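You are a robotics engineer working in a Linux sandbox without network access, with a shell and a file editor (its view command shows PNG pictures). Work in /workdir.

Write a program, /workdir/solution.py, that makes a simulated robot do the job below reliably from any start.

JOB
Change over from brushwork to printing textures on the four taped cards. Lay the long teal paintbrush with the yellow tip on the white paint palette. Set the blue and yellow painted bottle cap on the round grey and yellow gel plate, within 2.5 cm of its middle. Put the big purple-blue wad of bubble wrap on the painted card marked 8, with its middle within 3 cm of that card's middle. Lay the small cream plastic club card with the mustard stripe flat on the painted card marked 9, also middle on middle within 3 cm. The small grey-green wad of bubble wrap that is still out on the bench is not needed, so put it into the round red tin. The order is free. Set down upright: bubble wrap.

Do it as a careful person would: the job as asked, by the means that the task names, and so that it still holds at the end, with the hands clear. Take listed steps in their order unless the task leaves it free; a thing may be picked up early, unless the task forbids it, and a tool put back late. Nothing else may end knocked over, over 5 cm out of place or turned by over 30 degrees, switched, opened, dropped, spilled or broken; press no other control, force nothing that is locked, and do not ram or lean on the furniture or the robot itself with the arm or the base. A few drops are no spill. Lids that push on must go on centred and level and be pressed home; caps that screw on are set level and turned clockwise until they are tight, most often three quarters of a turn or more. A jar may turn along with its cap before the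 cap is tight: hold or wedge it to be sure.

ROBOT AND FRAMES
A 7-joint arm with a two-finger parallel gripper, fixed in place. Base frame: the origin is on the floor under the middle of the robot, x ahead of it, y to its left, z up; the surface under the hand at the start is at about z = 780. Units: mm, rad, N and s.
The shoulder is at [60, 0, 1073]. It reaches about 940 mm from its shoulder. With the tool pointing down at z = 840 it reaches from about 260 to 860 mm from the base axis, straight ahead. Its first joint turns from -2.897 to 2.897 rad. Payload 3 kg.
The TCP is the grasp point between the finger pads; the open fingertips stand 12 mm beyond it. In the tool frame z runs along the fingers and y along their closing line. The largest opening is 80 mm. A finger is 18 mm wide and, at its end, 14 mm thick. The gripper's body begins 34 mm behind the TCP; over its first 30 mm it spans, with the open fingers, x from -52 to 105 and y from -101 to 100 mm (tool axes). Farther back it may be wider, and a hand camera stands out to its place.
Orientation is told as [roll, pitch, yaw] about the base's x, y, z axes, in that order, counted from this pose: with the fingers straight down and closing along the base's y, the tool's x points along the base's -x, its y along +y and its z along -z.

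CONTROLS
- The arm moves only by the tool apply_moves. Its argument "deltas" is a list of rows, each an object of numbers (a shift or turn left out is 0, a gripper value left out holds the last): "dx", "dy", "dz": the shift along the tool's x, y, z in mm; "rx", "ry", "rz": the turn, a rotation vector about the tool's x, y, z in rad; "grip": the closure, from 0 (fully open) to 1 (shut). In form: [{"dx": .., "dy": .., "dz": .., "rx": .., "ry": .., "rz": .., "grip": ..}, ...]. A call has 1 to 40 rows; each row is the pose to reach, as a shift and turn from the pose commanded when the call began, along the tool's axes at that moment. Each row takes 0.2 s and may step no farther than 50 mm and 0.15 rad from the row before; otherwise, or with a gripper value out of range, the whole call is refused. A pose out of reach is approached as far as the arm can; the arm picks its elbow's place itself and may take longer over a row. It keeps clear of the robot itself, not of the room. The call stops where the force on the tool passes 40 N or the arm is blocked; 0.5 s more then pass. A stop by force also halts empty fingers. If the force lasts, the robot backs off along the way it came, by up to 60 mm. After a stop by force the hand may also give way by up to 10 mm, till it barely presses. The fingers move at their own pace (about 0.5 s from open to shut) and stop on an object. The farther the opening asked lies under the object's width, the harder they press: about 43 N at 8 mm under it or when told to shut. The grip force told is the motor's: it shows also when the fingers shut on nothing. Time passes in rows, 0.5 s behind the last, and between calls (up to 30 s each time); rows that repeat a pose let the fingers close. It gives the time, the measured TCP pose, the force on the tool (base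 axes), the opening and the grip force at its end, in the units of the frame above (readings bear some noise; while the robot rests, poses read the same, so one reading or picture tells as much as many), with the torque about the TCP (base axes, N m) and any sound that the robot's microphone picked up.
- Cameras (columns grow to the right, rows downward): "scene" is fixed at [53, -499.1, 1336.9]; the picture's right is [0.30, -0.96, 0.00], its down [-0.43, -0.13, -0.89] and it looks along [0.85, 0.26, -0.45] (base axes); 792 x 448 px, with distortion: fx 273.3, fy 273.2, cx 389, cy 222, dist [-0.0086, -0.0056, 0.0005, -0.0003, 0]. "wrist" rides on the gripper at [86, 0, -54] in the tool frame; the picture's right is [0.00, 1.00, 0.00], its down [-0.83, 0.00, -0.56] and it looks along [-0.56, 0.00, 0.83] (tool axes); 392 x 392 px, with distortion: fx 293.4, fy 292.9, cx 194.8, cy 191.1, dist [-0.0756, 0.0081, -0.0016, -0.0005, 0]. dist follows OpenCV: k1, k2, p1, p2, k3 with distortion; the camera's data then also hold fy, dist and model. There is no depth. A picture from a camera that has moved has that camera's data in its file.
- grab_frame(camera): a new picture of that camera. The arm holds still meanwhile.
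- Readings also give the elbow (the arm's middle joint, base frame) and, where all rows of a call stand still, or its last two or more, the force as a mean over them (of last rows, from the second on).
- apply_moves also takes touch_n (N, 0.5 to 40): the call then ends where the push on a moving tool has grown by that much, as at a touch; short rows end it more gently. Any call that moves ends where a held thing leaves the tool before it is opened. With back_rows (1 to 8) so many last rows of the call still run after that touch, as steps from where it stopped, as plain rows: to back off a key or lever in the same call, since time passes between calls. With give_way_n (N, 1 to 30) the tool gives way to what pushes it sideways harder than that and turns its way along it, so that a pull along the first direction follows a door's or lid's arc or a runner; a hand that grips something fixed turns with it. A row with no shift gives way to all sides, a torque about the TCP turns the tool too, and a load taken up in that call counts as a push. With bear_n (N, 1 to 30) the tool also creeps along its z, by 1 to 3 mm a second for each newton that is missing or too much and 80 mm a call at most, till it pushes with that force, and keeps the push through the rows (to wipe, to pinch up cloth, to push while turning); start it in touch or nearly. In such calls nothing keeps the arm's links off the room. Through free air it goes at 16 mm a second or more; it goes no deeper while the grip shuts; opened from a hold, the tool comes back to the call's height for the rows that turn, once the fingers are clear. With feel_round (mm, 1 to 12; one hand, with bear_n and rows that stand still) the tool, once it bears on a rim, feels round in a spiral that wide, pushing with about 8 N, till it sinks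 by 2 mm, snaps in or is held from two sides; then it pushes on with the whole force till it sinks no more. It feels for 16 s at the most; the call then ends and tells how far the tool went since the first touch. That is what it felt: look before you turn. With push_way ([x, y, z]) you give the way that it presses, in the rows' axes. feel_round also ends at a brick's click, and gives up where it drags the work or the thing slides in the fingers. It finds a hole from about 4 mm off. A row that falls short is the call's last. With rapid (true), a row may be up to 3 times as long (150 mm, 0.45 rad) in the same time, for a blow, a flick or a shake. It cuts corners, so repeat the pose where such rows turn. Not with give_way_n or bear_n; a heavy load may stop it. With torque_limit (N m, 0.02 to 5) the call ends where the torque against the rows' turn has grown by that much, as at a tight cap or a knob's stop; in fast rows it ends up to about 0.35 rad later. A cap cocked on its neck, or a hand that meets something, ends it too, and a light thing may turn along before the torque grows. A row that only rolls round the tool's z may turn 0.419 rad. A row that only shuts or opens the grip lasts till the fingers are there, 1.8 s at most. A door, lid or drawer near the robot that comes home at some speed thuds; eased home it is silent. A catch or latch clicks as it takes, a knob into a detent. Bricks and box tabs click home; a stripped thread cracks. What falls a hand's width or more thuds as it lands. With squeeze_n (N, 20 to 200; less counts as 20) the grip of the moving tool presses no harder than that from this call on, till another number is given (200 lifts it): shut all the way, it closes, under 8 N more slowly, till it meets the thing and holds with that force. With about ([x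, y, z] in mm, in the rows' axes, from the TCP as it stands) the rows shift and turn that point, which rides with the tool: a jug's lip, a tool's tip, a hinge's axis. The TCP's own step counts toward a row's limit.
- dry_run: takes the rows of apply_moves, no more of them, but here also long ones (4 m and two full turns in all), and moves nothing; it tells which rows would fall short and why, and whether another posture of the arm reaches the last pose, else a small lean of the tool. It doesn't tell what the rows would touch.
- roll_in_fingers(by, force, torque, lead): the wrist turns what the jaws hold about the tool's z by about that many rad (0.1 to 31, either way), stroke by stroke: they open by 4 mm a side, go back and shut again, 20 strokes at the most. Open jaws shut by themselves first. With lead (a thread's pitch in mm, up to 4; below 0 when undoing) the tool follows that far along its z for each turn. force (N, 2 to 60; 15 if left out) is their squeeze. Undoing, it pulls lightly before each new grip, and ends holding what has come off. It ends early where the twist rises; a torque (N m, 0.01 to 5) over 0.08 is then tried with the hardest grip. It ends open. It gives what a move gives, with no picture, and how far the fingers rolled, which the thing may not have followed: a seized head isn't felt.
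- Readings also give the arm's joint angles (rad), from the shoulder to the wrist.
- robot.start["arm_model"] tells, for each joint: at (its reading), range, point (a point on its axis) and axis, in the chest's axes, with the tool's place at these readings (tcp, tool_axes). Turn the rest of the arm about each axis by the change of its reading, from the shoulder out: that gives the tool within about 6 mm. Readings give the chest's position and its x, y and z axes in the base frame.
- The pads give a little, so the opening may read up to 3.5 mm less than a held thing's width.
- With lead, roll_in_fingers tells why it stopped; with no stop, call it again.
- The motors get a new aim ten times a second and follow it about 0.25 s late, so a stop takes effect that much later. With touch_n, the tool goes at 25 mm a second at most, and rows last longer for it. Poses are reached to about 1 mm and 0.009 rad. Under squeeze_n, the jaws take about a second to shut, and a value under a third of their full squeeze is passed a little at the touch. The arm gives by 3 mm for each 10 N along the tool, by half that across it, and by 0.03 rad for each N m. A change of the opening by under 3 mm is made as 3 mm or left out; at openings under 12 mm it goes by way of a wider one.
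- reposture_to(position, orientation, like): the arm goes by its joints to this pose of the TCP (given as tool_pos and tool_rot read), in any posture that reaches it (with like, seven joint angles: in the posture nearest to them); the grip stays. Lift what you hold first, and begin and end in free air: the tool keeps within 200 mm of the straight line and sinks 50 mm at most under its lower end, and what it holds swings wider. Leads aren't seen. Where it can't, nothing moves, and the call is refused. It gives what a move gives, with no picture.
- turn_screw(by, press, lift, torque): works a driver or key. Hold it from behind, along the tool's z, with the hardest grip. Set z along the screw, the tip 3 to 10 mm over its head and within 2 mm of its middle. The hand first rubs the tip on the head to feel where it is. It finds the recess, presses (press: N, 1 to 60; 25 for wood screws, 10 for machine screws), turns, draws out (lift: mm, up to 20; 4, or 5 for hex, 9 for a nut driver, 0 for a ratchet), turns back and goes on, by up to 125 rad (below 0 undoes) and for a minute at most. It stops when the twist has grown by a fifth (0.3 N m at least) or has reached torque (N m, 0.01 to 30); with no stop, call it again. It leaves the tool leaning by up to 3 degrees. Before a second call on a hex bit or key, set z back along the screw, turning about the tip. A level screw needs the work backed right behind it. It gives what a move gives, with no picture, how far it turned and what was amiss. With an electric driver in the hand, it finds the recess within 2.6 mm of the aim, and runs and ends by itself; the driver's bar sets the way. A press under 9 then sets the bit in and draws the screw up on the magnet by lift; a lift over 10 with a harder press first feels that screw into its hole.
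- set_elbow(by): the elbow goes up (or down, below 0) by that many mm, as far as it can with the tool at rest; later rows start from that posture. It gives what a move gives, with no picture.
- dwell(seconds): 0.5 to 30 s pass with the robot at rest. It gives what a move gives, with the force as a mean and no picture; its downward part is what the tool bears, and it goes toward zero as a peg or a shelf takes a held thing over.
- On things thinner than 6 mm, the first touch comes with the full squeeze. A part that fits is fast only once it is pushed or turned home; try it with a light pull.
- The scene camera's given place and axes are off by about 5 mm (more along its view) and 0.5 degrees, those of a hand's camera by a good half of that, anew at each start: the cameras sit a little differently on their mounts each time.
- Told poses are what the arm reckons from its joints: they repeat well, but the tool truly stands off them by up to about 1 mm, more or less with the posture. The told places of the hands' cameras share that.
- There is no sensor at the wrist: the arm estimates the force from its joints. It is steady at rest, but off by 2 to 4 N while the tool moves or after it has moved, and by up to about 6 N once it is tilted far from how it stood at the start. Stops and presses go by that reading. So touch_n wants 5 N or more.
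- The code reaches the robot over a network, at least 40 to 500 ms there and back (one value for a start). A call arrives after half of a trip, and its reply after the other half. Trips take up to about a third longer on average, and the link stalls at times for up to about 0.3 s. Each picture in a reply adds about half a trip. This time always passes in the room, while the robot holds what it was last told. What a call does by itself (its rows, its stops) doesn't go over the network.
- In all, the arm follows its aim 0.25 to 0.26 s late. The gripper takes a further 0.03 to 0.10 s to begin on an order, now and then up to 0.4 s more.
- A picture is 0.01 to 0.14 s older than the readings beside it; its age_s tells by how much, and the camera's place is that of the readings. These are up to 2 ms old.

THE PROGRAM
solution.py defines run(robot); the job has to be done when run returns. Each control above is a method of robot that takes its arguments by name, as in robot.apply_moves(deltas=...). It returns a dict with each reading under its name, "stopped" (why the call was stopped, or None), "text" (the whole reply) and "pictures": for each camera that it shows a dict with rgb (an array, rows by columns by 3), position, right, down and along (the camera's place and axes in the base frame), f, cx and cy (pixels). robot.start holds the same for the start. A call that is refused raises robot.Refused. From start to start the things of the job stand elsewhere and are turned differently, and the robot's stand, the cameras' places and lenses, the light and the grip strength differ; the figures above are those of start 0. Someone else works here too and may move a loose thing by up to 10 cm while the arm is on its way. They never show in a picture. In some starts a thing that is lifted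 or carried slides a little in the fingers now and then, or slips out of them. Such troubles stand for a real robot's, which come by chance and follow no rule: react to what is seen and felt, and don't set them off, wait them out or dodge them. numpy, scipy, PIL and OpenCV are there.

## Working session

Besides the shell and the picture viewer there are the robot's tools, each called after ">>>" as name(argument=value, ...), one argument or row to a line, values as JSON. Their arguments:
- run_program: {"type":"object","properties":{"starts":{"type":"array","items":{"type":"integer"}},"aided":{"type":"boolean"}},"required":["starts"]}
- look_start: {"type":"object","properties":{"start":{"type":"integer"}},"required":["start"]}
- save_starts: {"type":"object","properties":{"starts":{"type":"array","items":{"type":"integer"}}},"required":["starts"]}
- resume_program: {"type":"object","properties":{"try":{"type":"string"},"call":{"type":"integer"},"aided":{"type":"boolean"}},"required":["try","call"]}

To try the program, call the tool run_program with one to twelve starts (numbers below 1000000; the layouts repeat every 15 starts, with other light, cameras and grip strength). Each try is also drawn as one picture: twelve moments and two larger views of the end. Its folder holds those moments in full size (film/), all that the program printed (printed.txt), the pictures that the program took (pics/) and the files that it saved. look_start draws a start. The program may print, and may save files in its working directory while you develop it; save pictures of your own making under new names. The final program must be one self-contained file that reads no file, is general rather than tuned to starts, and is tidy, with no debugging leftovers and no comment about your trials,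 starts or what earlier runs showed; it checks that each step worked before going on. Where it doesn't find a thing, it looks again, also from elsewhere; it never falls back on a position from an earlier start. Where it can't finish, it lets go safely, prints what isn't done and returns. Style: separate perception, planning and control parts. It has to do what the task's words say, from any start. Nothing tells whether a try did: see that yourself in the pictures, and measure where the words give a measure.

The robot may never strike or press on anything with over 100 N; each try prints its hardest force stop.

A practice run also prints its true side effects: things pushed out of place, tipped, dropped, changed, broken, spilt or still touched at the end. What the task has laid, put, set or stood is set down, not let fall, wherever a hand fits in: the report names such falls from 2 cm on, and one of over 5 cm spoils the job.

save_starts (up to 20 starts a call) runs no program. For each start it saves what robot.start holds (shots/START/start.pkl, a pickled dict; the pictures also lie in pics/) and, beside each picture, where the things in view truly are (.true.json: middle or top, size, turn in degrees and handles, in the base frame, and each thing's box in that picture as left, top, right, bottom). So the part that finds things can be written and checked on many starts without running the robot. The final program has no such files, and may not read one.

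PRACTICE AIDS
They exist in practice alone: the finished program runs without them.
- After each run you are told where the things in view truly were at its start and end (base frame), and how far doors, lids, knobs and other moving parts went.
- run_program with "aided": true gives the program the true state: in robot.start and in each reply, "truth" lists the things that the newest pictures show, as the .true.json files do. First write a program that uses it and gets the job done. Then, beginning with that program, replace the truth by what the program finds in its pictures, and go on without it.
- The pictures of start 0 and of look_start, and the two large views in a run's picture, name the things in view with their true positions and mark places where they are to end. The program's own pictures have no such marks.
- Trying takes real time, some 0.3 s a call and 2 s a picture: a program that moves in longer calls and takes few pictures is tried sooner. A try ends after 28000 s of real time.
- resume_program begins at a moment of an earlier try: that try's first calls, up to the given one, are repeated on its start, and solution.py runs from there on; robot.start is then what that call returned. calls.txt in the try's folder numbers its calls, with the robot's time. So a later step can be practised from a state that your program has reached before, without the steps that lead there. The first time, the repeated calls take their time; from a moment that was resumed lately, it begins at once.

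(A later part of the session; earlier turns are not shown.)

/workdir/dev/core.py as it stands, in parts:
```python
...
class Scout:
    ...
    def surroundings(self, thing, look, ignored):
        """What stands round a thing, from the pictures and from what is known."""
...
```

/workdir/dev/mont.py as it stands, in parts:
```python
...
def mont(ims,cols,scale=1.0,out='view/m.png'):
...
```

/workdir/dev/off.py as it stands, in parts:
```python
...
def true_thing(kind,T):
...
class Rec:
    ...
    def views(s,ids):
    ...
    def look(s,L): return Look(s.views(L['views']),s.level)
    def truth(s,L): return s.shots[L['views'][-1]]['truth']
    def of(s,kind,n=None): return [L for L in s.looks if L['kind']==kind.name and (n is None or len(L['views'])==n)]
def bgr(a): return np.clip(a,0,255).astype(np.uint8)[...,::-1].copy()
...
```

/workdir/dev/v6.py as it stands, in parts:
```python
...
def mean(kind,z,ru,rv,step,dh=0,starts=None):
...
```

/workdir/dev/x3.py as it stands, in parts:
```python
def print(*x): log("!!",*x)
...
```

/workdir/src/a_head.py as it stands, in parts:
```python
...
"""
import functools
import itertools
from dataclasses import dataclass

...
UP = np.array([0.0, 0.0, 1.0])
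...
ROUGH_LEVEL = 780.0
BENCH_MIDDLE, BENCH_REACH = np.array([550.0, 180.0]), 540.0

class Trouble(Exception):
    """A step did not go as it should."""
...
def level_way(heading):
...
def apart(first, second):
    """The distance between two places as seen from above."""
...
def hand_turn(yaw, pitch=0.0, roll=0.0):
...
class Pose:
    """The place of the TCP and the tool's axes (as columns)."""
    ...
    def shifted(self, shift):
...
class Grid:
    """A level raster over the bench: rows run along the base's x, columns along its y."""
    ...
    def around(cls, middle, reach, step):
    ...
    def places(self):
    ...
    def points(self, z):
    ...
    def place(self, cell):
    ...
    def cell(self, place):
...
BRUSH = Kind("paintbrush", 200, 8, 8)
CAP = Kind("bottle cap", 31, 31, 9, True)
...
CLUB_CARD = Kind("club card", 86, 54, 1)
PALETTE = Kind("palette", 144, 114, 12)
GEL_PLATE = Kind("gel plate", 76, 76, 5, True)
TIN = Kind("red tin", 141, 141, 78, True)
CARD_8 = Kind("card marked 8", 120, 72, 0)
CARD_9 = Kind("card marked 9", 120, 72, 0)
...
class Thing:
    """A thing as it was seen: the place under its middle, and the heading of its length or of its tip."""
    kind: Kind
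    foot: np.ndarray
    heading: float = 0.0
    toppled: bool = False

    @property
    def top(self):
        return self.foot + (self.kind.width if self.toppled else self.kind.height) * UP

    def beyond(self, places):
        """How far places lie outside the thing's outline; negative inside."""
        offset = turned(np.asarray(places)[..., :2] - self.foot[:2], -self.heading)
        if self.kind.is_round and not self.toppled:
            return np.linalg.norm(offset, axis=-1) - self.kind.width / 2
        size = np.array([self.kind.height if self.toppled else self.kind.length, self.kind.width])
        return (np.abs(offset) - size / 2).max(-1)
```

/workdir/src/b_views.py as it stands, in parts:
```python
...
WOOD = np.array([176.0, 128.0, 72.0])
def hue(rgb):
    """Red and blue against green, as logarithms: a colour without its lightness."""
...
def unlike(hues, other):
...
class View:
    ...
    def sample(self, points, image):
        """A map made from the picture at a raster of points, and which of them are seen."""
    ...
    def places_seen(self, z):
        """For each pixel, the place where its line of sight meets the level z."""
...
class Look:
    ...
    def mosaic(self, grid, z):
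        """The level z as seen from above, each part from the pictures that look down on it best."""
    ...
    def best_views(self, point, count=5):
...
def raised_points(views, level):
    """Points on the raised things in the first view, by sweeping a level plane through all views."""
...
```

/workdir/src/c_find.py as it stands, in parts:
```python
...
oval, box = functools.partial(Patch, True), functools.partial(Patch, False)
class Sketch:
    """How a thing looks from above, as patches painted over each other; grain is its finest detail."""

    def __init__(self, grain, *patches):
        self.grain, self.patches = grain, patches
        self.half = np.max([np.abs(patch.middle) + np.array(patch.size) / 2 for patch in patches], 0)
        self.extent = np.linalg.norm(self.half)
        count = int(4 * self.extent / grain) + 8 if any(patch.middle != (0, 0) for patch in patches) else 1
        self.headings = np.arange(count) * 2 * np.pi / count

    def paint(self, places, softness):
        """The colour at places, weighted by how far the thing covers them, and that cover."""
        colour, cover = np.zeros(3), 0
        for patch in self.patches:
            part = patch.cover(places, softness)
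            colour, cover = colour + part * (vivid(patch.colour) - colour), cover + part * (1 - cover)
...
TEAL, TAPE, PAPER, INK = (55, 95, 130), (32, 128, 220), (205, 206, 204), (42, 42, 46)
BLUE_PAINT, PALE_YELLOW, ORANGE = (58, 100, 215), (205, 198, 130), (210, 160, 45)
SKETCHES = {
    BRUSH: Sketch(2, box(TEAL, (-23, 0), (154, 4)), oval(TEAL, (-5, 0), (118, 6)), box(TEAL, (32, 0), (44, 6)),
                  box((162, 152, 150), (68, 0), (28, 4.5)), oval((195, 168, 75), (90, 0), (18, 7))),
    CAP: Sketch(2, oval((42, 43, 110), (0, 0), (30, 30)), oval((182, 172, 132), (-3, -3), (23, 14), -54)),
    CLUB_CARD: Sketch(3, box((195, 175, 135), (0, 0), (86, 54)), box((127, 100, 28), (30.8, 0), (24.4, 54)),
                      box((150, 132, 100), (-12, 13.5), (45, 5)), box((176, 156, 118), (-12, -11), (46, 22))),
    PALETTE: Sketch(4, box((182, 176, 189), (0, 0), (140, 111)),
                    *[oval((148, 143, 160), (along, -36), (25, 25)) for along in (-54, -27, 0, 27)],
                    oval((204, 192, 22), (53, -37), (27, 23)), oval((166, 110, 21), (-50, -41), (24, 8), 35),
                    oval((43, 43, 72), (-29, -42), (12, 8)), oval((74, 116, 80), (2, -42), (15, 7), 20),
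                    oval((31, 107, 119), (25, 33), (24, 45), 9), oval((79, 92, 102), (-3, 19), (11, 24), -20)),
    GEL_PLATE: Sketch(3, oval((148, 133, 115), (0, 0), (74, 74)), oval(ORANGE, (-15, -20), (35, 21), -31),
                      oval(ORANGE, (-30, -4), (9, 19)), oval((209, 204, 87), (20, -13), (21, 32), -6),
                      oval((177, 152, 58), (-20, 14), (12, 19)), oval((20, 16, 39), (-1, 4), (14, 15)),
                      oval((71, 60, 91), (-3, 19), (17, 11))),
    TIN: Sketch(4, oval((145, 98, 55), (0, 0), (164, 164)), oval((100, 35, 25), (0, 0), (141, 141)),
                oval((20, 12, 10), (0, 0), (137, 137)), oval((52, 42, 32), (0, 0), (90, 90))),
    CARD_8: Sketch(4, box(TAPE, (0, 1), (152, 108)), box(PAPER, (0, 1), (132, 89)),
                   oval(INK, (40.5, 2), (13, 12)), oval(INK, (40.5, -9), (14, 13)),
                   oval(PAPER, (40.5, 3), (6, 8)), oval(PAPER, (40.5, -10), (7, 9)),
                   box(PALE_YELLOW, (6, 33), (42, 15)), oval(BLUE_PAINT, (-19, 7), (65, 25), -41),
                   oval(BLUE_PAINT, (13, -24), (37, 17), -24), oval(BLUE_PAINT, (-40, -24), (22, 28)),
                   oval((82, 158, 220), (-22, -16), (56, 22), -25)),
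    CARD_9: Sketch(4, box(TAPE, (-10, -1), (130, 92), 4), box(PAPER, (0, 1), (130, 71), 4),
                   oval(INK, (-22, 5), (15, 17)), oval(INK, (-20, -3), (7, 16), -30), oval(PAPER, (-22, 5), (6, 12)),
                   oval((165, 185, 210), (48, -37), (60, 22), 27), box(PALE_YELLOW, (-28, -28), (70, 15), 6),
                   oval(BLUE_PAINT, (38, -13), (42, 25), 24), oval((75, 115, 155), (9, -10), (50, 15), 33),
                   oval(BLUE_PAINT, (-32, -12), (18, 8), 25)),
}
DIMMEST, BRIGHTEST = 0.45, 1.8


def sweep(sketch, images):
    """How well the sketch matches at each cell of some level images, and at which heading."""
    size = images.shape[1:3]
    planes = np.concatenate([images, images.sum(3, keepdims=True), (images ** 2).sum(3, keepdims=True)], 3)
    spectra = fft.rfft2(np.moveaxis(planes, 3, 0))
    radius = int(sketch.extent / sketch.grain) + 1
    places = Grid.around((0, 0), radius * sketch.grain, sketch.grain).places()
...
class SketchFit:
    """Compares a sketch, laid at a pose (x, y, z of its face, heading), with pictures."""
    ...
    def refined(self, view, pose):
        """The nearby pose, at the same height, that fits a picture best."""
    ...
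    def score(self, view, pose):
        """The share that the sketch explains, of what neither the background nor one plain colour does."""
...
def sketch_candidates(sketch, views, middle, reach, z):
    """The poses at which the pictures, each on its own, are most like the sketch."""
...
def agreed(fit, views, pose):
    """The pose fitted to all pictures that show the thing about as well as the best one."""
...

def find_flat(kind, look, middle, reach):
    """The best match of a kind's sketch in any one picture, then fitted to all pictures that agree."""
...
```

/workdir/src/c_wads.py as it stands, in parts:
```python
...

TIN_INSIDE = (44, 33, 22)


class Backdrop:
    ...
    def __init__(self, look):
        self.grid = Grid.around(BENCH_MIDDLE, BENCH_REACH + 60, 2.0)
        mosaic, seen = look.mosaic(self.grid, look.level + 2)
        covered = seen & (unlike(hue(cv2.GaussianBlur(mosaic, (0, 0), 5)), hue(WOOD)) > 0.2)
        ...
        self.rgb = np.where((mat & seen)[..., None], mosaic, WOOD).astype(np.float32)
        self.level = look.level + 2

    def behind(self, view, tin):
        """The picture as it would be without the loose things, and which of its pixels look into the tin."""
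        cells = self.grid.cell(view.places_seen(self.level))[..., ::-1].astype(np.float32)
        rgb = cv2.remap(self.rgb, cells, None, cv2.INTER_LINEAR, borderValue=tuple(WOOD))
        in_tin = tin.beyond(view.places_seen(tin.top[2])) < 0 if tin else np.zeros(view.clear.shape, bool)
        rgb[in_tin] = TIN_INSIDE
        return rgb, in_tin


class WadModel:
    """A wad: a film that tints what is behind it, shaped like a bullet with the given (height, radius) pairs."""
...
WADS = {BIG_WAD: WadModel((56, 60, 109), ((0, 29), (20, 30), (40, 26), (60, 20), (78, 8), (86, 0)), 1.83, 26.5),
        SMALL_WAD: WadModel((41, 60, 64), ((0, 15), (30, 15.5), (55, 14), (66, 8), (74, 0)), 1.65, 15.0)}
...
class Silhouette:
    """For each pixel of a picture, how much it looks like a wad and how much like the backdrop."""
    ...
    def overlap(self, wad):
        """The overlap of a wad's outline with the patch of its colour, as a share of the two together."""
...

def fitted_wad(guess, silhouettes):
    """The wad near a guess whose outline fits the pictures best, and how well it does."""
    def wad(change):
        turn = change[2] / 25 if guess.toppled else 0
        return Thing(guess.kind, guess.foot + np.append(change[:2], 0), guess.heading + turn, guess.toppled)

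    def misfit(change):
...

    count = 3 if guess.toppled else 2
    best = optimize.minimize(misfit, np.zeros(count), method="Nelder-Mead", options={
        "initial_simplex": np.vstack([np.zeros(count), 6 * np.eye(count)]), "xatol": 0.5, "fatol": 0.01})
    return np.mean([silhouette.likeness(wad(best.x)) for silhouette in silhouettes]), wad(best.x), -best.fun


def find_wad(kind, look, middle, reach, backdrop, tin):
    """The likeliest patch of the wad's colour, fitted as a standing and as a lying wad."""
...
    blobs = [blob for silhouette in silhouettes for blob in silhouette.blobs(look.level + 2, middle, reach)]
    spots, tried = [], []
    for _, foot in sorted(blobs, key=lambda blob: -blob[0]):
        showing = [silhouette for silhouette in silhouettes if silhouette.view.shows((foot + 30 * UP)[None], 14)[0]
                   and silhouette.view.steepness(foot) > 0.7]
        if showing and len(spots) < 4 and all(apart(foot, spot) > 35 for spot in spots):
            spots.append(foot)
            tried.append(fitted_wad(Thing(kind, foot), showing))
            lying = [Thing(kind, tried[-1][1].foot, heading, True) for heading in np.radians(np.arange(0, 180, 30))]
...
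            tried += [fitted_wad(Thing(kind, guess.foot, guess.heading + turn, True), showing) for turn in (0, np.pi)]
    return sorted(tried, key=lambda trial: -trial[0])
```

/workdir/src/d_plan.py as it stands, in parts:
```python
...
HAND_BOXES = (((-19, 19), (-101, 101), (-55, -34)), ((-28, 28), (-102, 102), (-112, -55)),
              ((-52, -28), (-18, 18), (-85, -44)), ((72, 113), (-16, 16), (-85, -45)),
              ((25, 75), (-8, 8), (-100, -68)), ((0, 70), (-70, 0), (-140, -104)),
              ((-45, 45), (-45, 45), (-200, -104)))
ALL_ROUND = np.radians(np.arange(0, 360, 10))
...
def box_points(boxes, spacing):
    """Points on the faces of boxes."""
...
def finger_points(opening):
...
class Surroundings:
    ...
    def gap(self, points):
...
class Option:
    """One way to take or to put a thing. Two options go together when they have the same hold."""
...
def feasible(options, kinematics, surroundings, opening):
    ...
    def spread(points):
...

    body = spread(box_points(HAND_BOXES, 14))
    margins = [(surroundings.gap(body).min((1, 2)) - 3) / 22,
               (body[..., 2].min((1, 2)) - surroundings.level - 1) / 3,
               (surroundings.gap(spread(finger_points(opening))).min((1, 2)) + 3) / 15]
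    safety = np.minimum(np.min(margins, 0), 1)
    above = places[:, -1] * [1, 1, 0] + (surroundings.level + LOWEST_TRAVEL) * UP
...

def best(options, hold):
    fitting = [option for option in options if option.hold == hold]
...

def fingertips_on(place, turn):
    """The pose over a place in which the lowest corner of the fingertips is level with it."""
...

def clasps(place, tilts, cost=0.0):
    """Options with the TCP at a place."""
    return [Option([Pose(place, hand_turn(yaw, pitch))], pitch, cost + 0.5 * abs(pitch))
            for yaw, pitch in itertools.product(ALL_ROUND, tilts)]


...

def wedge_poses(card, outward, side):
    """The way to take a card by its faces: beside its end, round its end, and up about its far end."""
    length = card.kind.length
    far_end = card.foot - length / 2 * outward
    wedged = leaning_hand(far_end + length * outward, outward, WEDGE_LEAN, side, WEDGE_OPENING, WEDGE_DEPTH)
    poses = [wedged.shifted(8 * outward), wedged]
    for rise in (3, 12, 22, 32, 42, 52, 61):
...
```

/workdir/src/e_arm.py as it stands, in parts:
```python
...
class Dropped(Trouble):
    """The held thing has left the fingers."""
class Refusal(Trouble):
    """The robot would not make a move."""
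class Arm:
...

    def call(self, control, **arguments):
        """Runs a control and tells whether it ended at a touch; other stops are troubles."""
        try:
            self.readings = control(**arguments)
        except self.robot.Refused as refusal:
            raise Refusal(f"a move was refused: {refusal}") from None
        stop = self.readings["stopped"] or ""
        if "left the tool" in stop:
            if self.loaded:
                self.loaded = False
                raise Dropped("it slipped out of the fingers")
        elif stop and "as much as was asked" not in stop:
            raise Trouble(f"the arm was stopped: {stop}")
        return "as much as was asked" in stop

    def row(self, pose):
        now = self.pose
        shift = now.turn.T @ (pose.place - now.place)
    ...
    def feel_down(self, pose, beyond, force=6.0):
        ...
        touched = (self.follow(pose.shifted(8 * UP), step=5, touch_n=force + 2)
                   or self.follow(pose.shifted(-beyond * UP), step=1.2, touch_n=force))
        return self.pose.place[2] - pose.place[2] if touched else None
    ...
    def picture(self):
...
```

View /workdir/view/m.png

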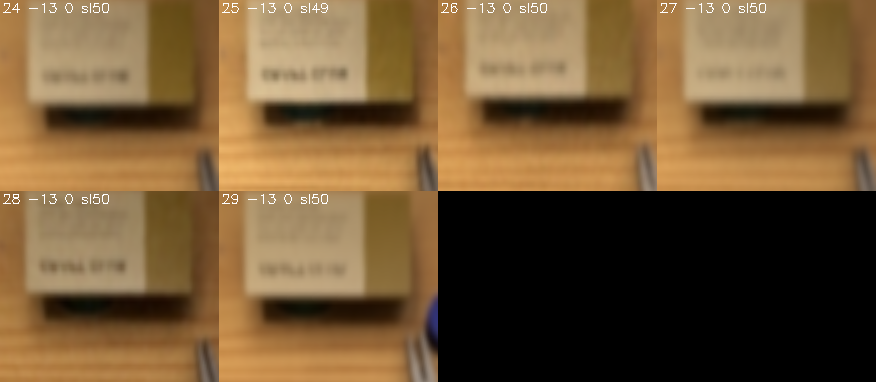

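```bash
cd /workdir && grep -h -B3 -A2 "passed its" runs/01*/log.txt | cut -c1-220 | head -30; cat > dev/y9.py <<'E'
exec(open('/workdir/dev/off.py').read())
for d in sorted(glob.glob('runs/014*')):
    R=Rec(d); L=[L for L in R.of(CLUB_CARD,1) if L['reach']==1][0]; card=true_thing(CLUB_CARD,R.truth(L)); v=R.views(L['views'])[0]
    across=level_way(card.heading+np.pi/2); across*=np.sign((v.place-card.foot)@across)
    along=np.arange(-42,43,2.0)
    P=card.foot+along[:,None,None]*level_way(card.heading)+np.arange(6,26,2.0)[:,None]*across; P[...,2]=780
    rgb=v.sample(P,v.rgb)[0]; prof=ndimage.gaussian_filter1d((rgb[...,1]-rgb[...,0]).max(1),4)
    print(R.start,along[prof.argmax()],prof[::3].round())
ims=[]
for d in sorted(glob.glob('runs/01[014]*')):
    R=Rec(d); L=R.of(TIN,5)[0]; look=R.look(L); tin=true_thing(TIN,R.truth(L)); pts=raised_points(look.views,R.level)
    g=Grid.around(tin.foot,110,1.0); im=bgr(look.views[0].sample(g.points(858),look.views[0].rgb)[0]*1.6)
    for p in pts[pts[:,2]>810][::3]:
        c=g.cell(p).round().astype(int)
        if (c>=0).all() and (c<221).all(): im[c[0],c[1]]=(0,255,0) if p[2]<865 else (0,255,255) if p[2]<890 else (255,255,255)
    ims.append(im)
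mont(ims,4)
E
python3 dev/y9.py
```

```text
245 apply [326.6, 221.8, 880.3] [-0.    0.14 -0.  ] F [-0.7, -1.4, 3.0] w 45.0 0.0   
  find bottle cap 1 (array([327., 222., 780.]), np.float64(148.0)) 
247 apply [327.7, 222.1, 802.6] [ 0.    0.14 -0.  ] F [0.1, -2.2, 1.4] w 45.0 0.1 {'touch_n': 8.0}  
248 apply [327.1, 221.6, 793.4] [ 0.    0.14 -0.  ] F [-2.0, -2.3, 2.6] w 45.0 0.3 {'touch_n': 6.0} stopped in row 11: the force on the tool passed its limit at 
249 apply [327.1, 221.6, 793.4] [0.   0.14 0.  ] F [-1.3, -1.9, 1.1] w 45.0 0.0   
!! bottle cap: the arm was stopped: stopped in row 11: the force on the tool passed its limit at 40 N (the readings are from after the stop); the commanded pose is now the measured one
== bottle cap cpu 40
  find gel plate 5 (array([824., 265., 782.]), np.float64(-90.0)) 
--
273 apply [326.8, 222.4, 880.0] [0.   0.14 1.05] F [0.8, -1.3, 2.5] w 45.0 0.0   
  find bottle cap 1 (array([327., 222., 780.]), np.float64(148.0)) 
275 apply [327.6, 221.7, 803.7] [0.   0.14 1.05] F [-1.5, -0.9, 2.3] w 45.0 0.1 {'touch_n': 8.0}  
276 apply [327.3, 222.5, 793.7] [0.   0.14 1.05] F [0.4, -1.9, 1.9] w 45.0 0.1 {'touch_n': 6.0} stopped in row 11: the force on the tool passed its limit at 
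277 apply [327.4, 222.5, 793.4] [0.   0.14 1.05] F [0.1, -2.6, 1.9] w 45.0 0.1   
!! bottle cap: the arm was stopped: stopped in row 11: the force on the tool passed its limit at 40 N (the readings are from after the stop); the commanded pose is now the measured one
== bottle cap cpu 48
  find gel plate 5 (array([824., 265., 782.]), np.float64(-90.0)) 
--
92 apply [445.2, 291.0, 863.5] [-0.   0.7 -0. ] F [2.5, -0.4, 1.7] w 13.7 0.1   
93 apply [445.2, 291.1, 863.5] [-0.   0.7 -0. ] F [2.3, -0.3, 1.5] w 9.2 0.2   
94 apply [445.2, 291.1, 863.5] [-0.   0.7 -0. ] F [2.5, -0.5, 1.6] w 6.2 0.0   
98 apply [441.7, 287.8, 862.1] [0.   0.68 0.  ] F [2.6, -2.0, 2.9] w 6.2 0.1  stopped in row 7: the force on the tool passed its limit at  
!! purple 44 40 s8 TROUBLE the arm was stopped: stopped in row 7: the force on the tool passed its limit at 40 N (the readings are from after the stop); the commanded pose is now the measured one 6.2 0.0
99 apply [441.9, 287.7, 862.3] [0.   0.68 0.  ] F [2.7, -2.1, 2.4] w 79.7 0.0   
103 apply [498.4, 288.7, 909.3] [-0.01  0.7   0.35] F [2.7, -1.0, 0.7] w 79.7 0.0   
24 -12.0 [-24. -22. -17. -10.  -5.  -3.  -4.  -7. -11. -13. -14. -15. -17. -18. -19.]
25 -12.0 [-24. -21. -14.  -6.  -0.   2.  -0.  -4.  -9. -13. -15. -16. -17. -18. -18.]
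26 -12.0 [-28. -24. -18. -11.  -5.  -3.  -4.  -8. -11. -14. -15. -17. -19. -20. -21.]
27 -12.0 [-23. -21. -15.  -9.  -5.  -3.  -4.  -7. -10. -12. -13. -14. -15. -16. -17.]
28 -12.0 [-21. -19. -14.  -8.  -3.  -1.  -3.  -7. -11. -14. -15. -16. -17. -18. -19.]
29 -12.0 [-24. -21. -16.  -9.  -5.  -3.  -5.  -9. -13. -15. -16. -17. -18. -20. -21.]
```

View /workdir/view/m.png

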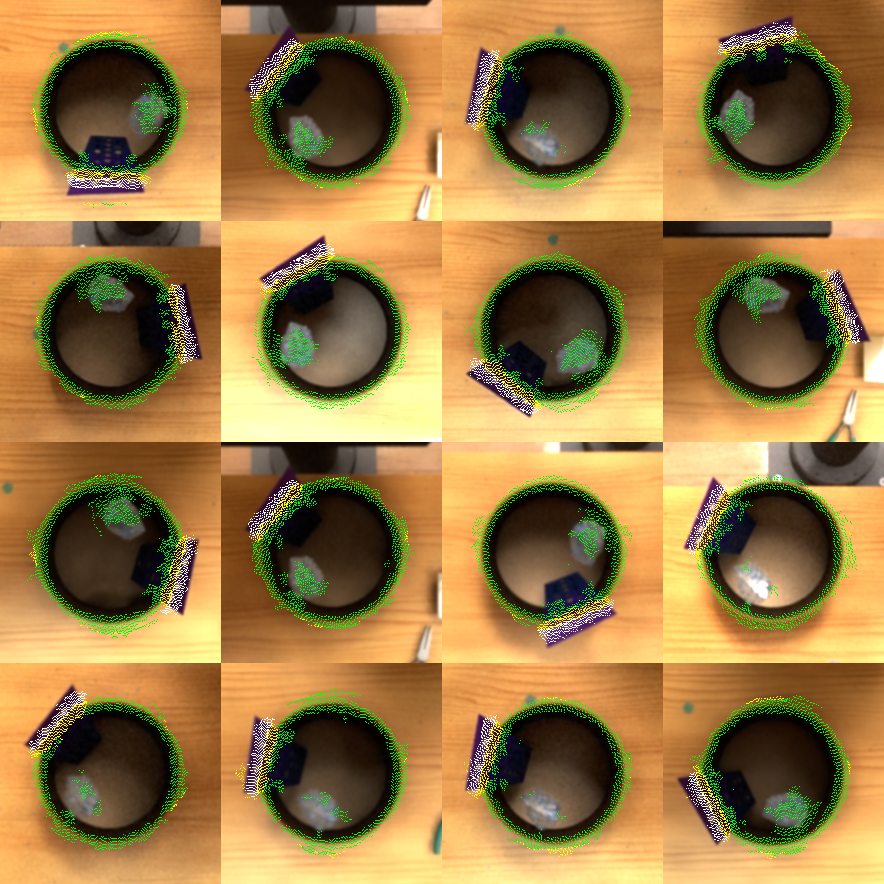

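```bash
cd /workdir && python3 - <<'E'
s=open('src/a_head.py').read()
s=s.replace("import functools\n","import contextlib\nimport functools\n").replace("from dataclasses import dataclass","from dataclasses import dataclass, replace")
s=s.replace("BENCH_MIDDLE, BENCH_REACH = np.array([550.0, 180.0]), 540.0","BENCH_MIDDLE, BENCH_REACH = np.array([550.0, 180.0, ROUGH_LEVEL]), 620.0")
open('src/a_head.py','w').write(s)

s=open('src/c_find.py').read()
s=s.replace('''    """How a thing looks from above, as patches painted over each other; grain is its finest detail."""

    def __init__(self, grain, *patches):
        self.grain, self.patches = grain, patches
''','''    """How a thing looks from above, as patches painted over each other.

    The grain is its finest detail, and a match with less than the least merit is something else.
    """

    def __init__(self, grain, least_merit, *patches):
        self.grain, self.least_merit, self.patches = grain, least_merit, patches
''')
old=s[s.index("SKETCHES = {"):s.index("DIMMEST, BRIGHTEST")]
new='''SKETCHES = {
    BRUSH: Sketch(
        2, 0.2, box(TEAL, (-23, 0), (154, 4)), oval(TEAL, (-5, 0), (118, 6)), box(TEAL, (32, 0), (44, 6)),
        box((162, 152, 150), (68, 0), (28, 4.5)), oval((195, 168, 75), (90, 0), (18, 7))),
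    CAP: Sketch(
        2, 0.34, oval((42, 43, 110), (0, 0), (30, 30)), oval((182, 172, 132), (-3, -3), (23, 14), -54)),
    CLUB_CARD: Sketch(
        3, 0.19, box((195, 175, 135), (0, 0), (86, 54)), box((127, 100, 28), (30.8, 0), (24.4, 54)),
        box((150, 132, 100), (-12, 13.5), (45, 5)), box((176, 156, 118), (-12, -11), (46, 22))),
    PALETTE: Sketch(
        4, 0.1, box((182, 176, 189), (0, 0), (140, 111)),
        *[oval((148, 143, 160), (along, -36), (25, 25)) for along in (-54, -27, 0, 27)],
        oval((204, 192, 22), (53, -37), (27, 23)), oval((166, 110, 21), (-50, -41), (24, 8), 35),
        oval((43, 43, 72), (-29, -42), (12, 8)), oval((74, 116, 80), (2, -42), (15, 7), 20),
        oval((31, 107, 119), (25, 33), (24, 45), 9), oval((79, 92, 102), (-3, 19), (11, 24), -20)),
    GEL_PLATE: Sketch(
        3, 0.1, oval((148, 133, 115), (0, 0), (74, 74)), oval(ORANGE, (-15, -20), (35, 21), -31),
        oval(ORANGE, (-30, -4), (9, 19)), oval((209, 204, 87), (20, -13), (21, 32), -6),
        oval((177, 152, 58), (-20, 14), (12, 19)), oval((20, 16, 39), (-1, 4), (14, 15)),
        oval((71, 60, 91), (-3, 19), (17, 11))),
    TIN: Sketch(
        4, 0.06, oval((145, 98, 55), (0, 0), (164, 164)), oval((100, 35, 25), (0, 0), (141, 141)),
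        oval((20, 12, 10), (0, 0), (137, 137)), oval((52, 42, 32), (0, 0), (90, 90))),
    CARD_8: Sketch(
        4, 0.28, box(TAPE, (0, 1), (152, 108)), box(PAPER, (0, 1), (132, 89)),
        oval(INK, (40.5, 2), (13, 12)), oval(INK, (40.5, -9), (14, 13)),
        oval(PAPER, (40.5, 3), (6, 8)), oval(PAPER, (40.5, -10), (7, 9)),
        box(PALE_YELLOW, (6, 33), (42, 15)), oval(BLUE_PAINT, (-19, 7), (65, 25), -41),
        oval(BLUE_PAINT, (13, -24), (37, 17), -24), oval(BLUE_PAINT, (-40, -24), (22, 28)),
        oval((82, 158, 220), (-22, -16), (56, 22), -25)),
    CARD_9: Sketch(
        4, 0.28, box(TAPE, (-10, -1), (130, 92), 4), box(PAPER, (0, 1), (130, 71), 4),
        oval(INK, (-22, 5), (15, 17)), oval(INK, (-20, -3), (7, 16), -30), oval(PAPER, (-22, 5), (6, 12)),
        oval((165, 185, 210), (48, -37), (60, 22), 27), box(PALE_YELLOW, (-28, -28), (70, 15), 6),
        oval(BLUE_PAINT, (38, -13), (42, 25), 24), oval((75, 115, 155), (9, -10), (50, 15), 33),
        oval(BLUE_PAINT, (-32, -12), (18, 8), 25)),
}
'''
s=s.replace(old,new)
s=s[:s.index("def find_flat")]+'''def flat_matches(kind, look, middle, reach):
    """The merits and poses of a kind's sketch in single pictures, the best first."""
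    sketch = SKETCHES[kind]
    fit, matches = SketchFit(sketch), []
    for likeness, view, pose in sketch_candidates(sketch, look.views, middle, reach, middle[2] + kind.height):
        pose = fit.refined(view, pose)
        matches.append((likeness * fit.score(view, pose), pose))
    return sorted(matches, key=lambda match: -match[0])


def find_flat(kind, look, middle, reach):
    """The best match of a kind's sketch, fitted to all pictures that agree."""
    matches = flat_matches(kind, look, middle, reach)
    if not matches or matches[0][0] < SKETCHES[kind].least_merit:
        return None
    pose = matches[0][1]
    pose = agreed(SketchFit(SKETCHES[kind]), look.best_views(pose[:3]) or look.views, pose)
    foot = pose[:3] - kind.height * UP
    if foot[2] < look.level + 7 and kind is not CLUB_CARD:
        foot[2] = look.level
    return Thing(kind, foot, pose[3])


def find_support(card, view, level):
    """How far along a raised club card the teal roll lies that shows under it in a slanted picture."""
    across = level_way(card.heading + np.pi / 2)
    across *= np.sign((view.place - card.foot) @ across)
    along = np.arange(-42, 43, 2.0)
    points = card.foot + along[:, None, None] * level_way(card.heading) + np.arange(6, 26, 2.0)[:, None] * across
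    points[..., 2] = level
    rgb = view.sample(points, view.rgb)[0]
    teal = ndimage.gaussian_filter1d((rgb[..., 1] - rgb[..., 0]).max(1), 4)
    return along[teal.argmax()] if abs(along[teal.argmax()]) < 22 else 0.0
'''
open('src/c_find.py','w').write(s)

s=open('src/c_wads.py').read()
s=s.replace("BENCH_REACH + 60","BENCH_REACH")
s=s.replace('''        self.level = look.level + 2
''','''        self.level = look.level

    def at(self, places):
        cells = self.grid.cell(places)[..., ::-1].astype(np.float32)
        return cv2.remap(self.rgb, cells, None, cv2.INTER_LINEAR, borderValue=tuple(WOOD))

    def clutter(self, look, thing):
        """Points on the low things that lie round a thing, which only their colour tells from the bench."""
        grid = Grid.around(thing.foot, 70, 2.0)
        other = unlike(hue(look.mosaic(grid, self.level + 5)[0]), hue(self.at(grid.places()))) > 0.3
        return grid.points(self.level + 10)[other & (thing.beyond(grid.places()) > 5)]
''').replace("look.mosaic(self.grid, look.level + 2)","look.mosaic(self.grid, look.level)")
s=s.replace('''        cells = self.grid.cell(view.places_seen(self.level))[..., ::-1].astype(np.float32)
        rgb = cv2.remap(self.rgb, cells, None, cv2.INTER_LINEAR, borderValue=tuple(WOOD))
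''','''        rgb = self.at(view.places_seen(self.level))
''')
s=s.replace('''class WadModel:''','''def tin_contents(look, tin):
    """Points on what already stands in the tin, which is all bluer than the tin's inside."""
    grid = Grid.around(tin.foot, tin.kind.width / 2, 2.0)
    points = grid.points(tin.foot[2] + 30)
    rgb = look.views[0].sample(points, look.views[0].rgb)[0]
    return points[(hue(cv2.GaussianBlur(rgb, (0, 0), 1))[..., 1] > -0.03) & (tin.beyond(points) < -15)]


class WadModel:''')
s=s[:s.index("def fitted_wad")]+'''def fitted_wad(guess, silhouettes):
    """The overlap and the pose of the wad, near a guess, whose outline fits the pictures best."""
    def wad(change):
        turn = change[2] / 25 if guess.toppled else 0
        return replace(guess, foot=guess.foot + np.append(change[:2], 0), heading=guess.heading + turn)

    def misfit(change):
        return -np.mean([silhouette.overlap(wad(change)) for silhouette in silhouettes])

    count = 3 if guess.toppled else 2
    fit = optimize.minimize(misfit, np.zeros(count), method="Nelder-Mead", options={
        "initial_simplex": np.vstack([np.zeros(count), 6 * np.eye(count)]), "xatol": 0.5, "fatol": 0.01})
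    return -fit.fun, wad(fit.x)


def wad_matches(kind, look, middle, reach, backdrop, tin):
    """The likeness and the pose, standing or toppled, of the patches most like a wad, the best first."""
    silhouettes = [Silhouette(WADS[kind], view, *backdrop.behind(view, tin)) for view in look.views]
    blobs = [blob for silhouette in silhouettes for blob in silhouette.blobs(look.level, middle, reach)]
    spots, matches = [], []
    for _, foot in sorted(blobs, key=lambda blob: -blob[0]):
        views = look.best_views(foot + 30 * UP)
        showing = [silhouette for silhouette in silhouettes if silhouette.view in views]
        if showing and len(spots) < 5 and all(apart(foot, spot) > 35 for spot in spots):
            spots.append(foot)
            fits = [fitted_wad(Thing(kind, foot), showing)]
            lying = [Thing(kind, fits[0][1].foot, heading, True) for heading in np.radians(np.arange(0, 180, 30))]
            guess = max(lying, key=lambda wad: sum(silhouette.overlap(wad) for silhouette in showing))
            fits += [fitted_wad(replace(guess, heading=guess.heading + turn), showing) for turn in (0, np.pi)]
            wad = max(fits, key=lambda fit: fit[0])[1]
            matches.append((np.mean([silhouette.likeness(wad) for silhouette in showing]), wad))
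    return sorted(matches, key=lambda match: -match[0])


def find_wad(kind, look, middle, reach, backdrop, tin):
    matches = wad_matches(kind, look, middle, reach, backdrop, tin)
    return matches[0][1] if matches and matches[0][0] > LEAST_WAD_LIKENESS else None
'''
s=s.replace("TIN_INSIDE = (44, 33, 22)\n","TIN_INSIDE = (44, 33, 22)\nLEAST_WAD_LIKENESS = 0.32\n")
open('src/c_wads.py','w').write(s)

s=open('src/d_plan.py').read()
s=s.replace('''    body = spread(box_points(HAND_BOXES, 14))
    margins = [(surroundings.gap(body).min((1, 2)) - 3) / 22,
               (body[..., 2].min((1, 2)) - surroundings.level - 1) / 3,
               (surroundings.gap(spread(finger_points(opening))).min((1, 2)) + 3) / 15]
''','''    body, fingers = spread(box_points(HAND_BOXES, 14)), spread(finger_points(opening))
    finger_room = (surroundings.gap(fingers) + 3) / 15
    tips = fingers[..., 2] < surroundings.level + 22
    margins = [(surroundings.gap(body).min((1, 2)) - 3) / 22,
               (body[..., 2].min((1, 2)) - surroundings.level - 1) / 3,
               np.where(tips, np.maximum(finger_room, 0.1 + finger_room / 10), finger_room).min((1, 2))]
''')
s=s.replace('''def wedge_poses(card, outward, side):
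    """The way to take a card by its faces: beside its end, round its end, and up about its far end."""
    length = card.kind.length
    far_end = card.foot - length / 2 * outward
''','''def wedge_poses(card, outward, side, push):
    """The way to take a card by its faces: beside its end, pushing round its end, and up about its far end."""
    length = card.kind.length
    far_end = card.foot - (length / 2 + push) * outward
''').replace("poses = [wedged.shifted(8 * outward), wedged]","poses = [wedged.shifted((8 + push) * outward), wedged]")
old=s[s.index("def best(options"):s.index("def fingertips_on")]
new='''def best(options):
    if not options:
        raise Trouble("there is no room for the hand")
    return max(options, key=lambda option: option.merit)


def best_pair(takes, puts):
    """The take and the put with one hold of which the worse is best."""
    holds = {option.hold for option in takes} & {option.hold for option in puts}
    if not holds:
        raise Trouble("there is no room for the hand")
    pairs = [[best([option for option in options if option.hold == hold]) for options in (takes, puts)]
             for hold in sorted(holds)]
    return max(pairs, key=lambda pair: 3 * min(pair[0].merit, pair[1].merit) + pair[0].merit + pair[1].merit)


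'''
s=s.replace(old,new)
s=s.replace('''def clasps(place, tilts, cost=0.0):
    """Options with the TCP at a place."""
    return [Option([Pose(place, hand_turn(yaw, pitch))], pitch, cost + 0.5 * abs(pitch))
            for yaw, pitch in itertools.product(ALL_ROUND, tilts)]
''','''def clasps(place, tilts, cost=0.0, yaws=ALL_ROUND):
    """Options with the TCP at a place."""
    return [Option([Pose(place, hand_turn(yaw, pitch))], pitch, cost + 0.5 * abs(pitch))
            for yaw, pitch in itertools.product(yaws, tilts)]
''')
open('src/d_plan.py','w').write(s)

s=open('src/e_arm.py').read()
old=s[s.index("    def call(self"):s.index("    def row(self")]
new='''    def call(self, control, **arguments):
        """Runs a control and tells whether it ended at a touch; other stops are troubles."""
        try:
            self.readings = control(**arguments)
        except self.robot.Refused as refusal:
            raise Refusal(f"a move was refused: {refusal}") from None
        stop = self.readings["stopped"] or ""
        if "left the tool" in stop and self.loaded:
            self.loaded = False
            raise Dropped("it slipped out of the fingers")
        if not stop or "left the tool" in stop:
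            return False
        if "touch_n" in arguments and ("as much as was asked" in stop or "passed its limit" in stop):
            return True
        raise Trouble(f"the arm was stopped: {stop}")

'''
s=s.replace(old,new).replace("step=1.2, touch_n=force","step=0.8, touch_n=force")
s=s.replace('''    @property
    def grip_force(self):
        return self.readings["finger_force"]

''','')
open('src/e_arm.py','w').write(s)
E
python3 - <<'E'
import numpy as np
from scipy.spatial.transform import Rotation
T=Rotation.from_euler("xyz",[0,np.radians(50),0]).as_matrix()@np.diag([-1.,1,-1]); print(T.round(2))
E
```

```text
[[-0.64  0.   -0.77]
 [ 0.    1.    0.  ]
 [ 0.77  0.   -0.64]]
```

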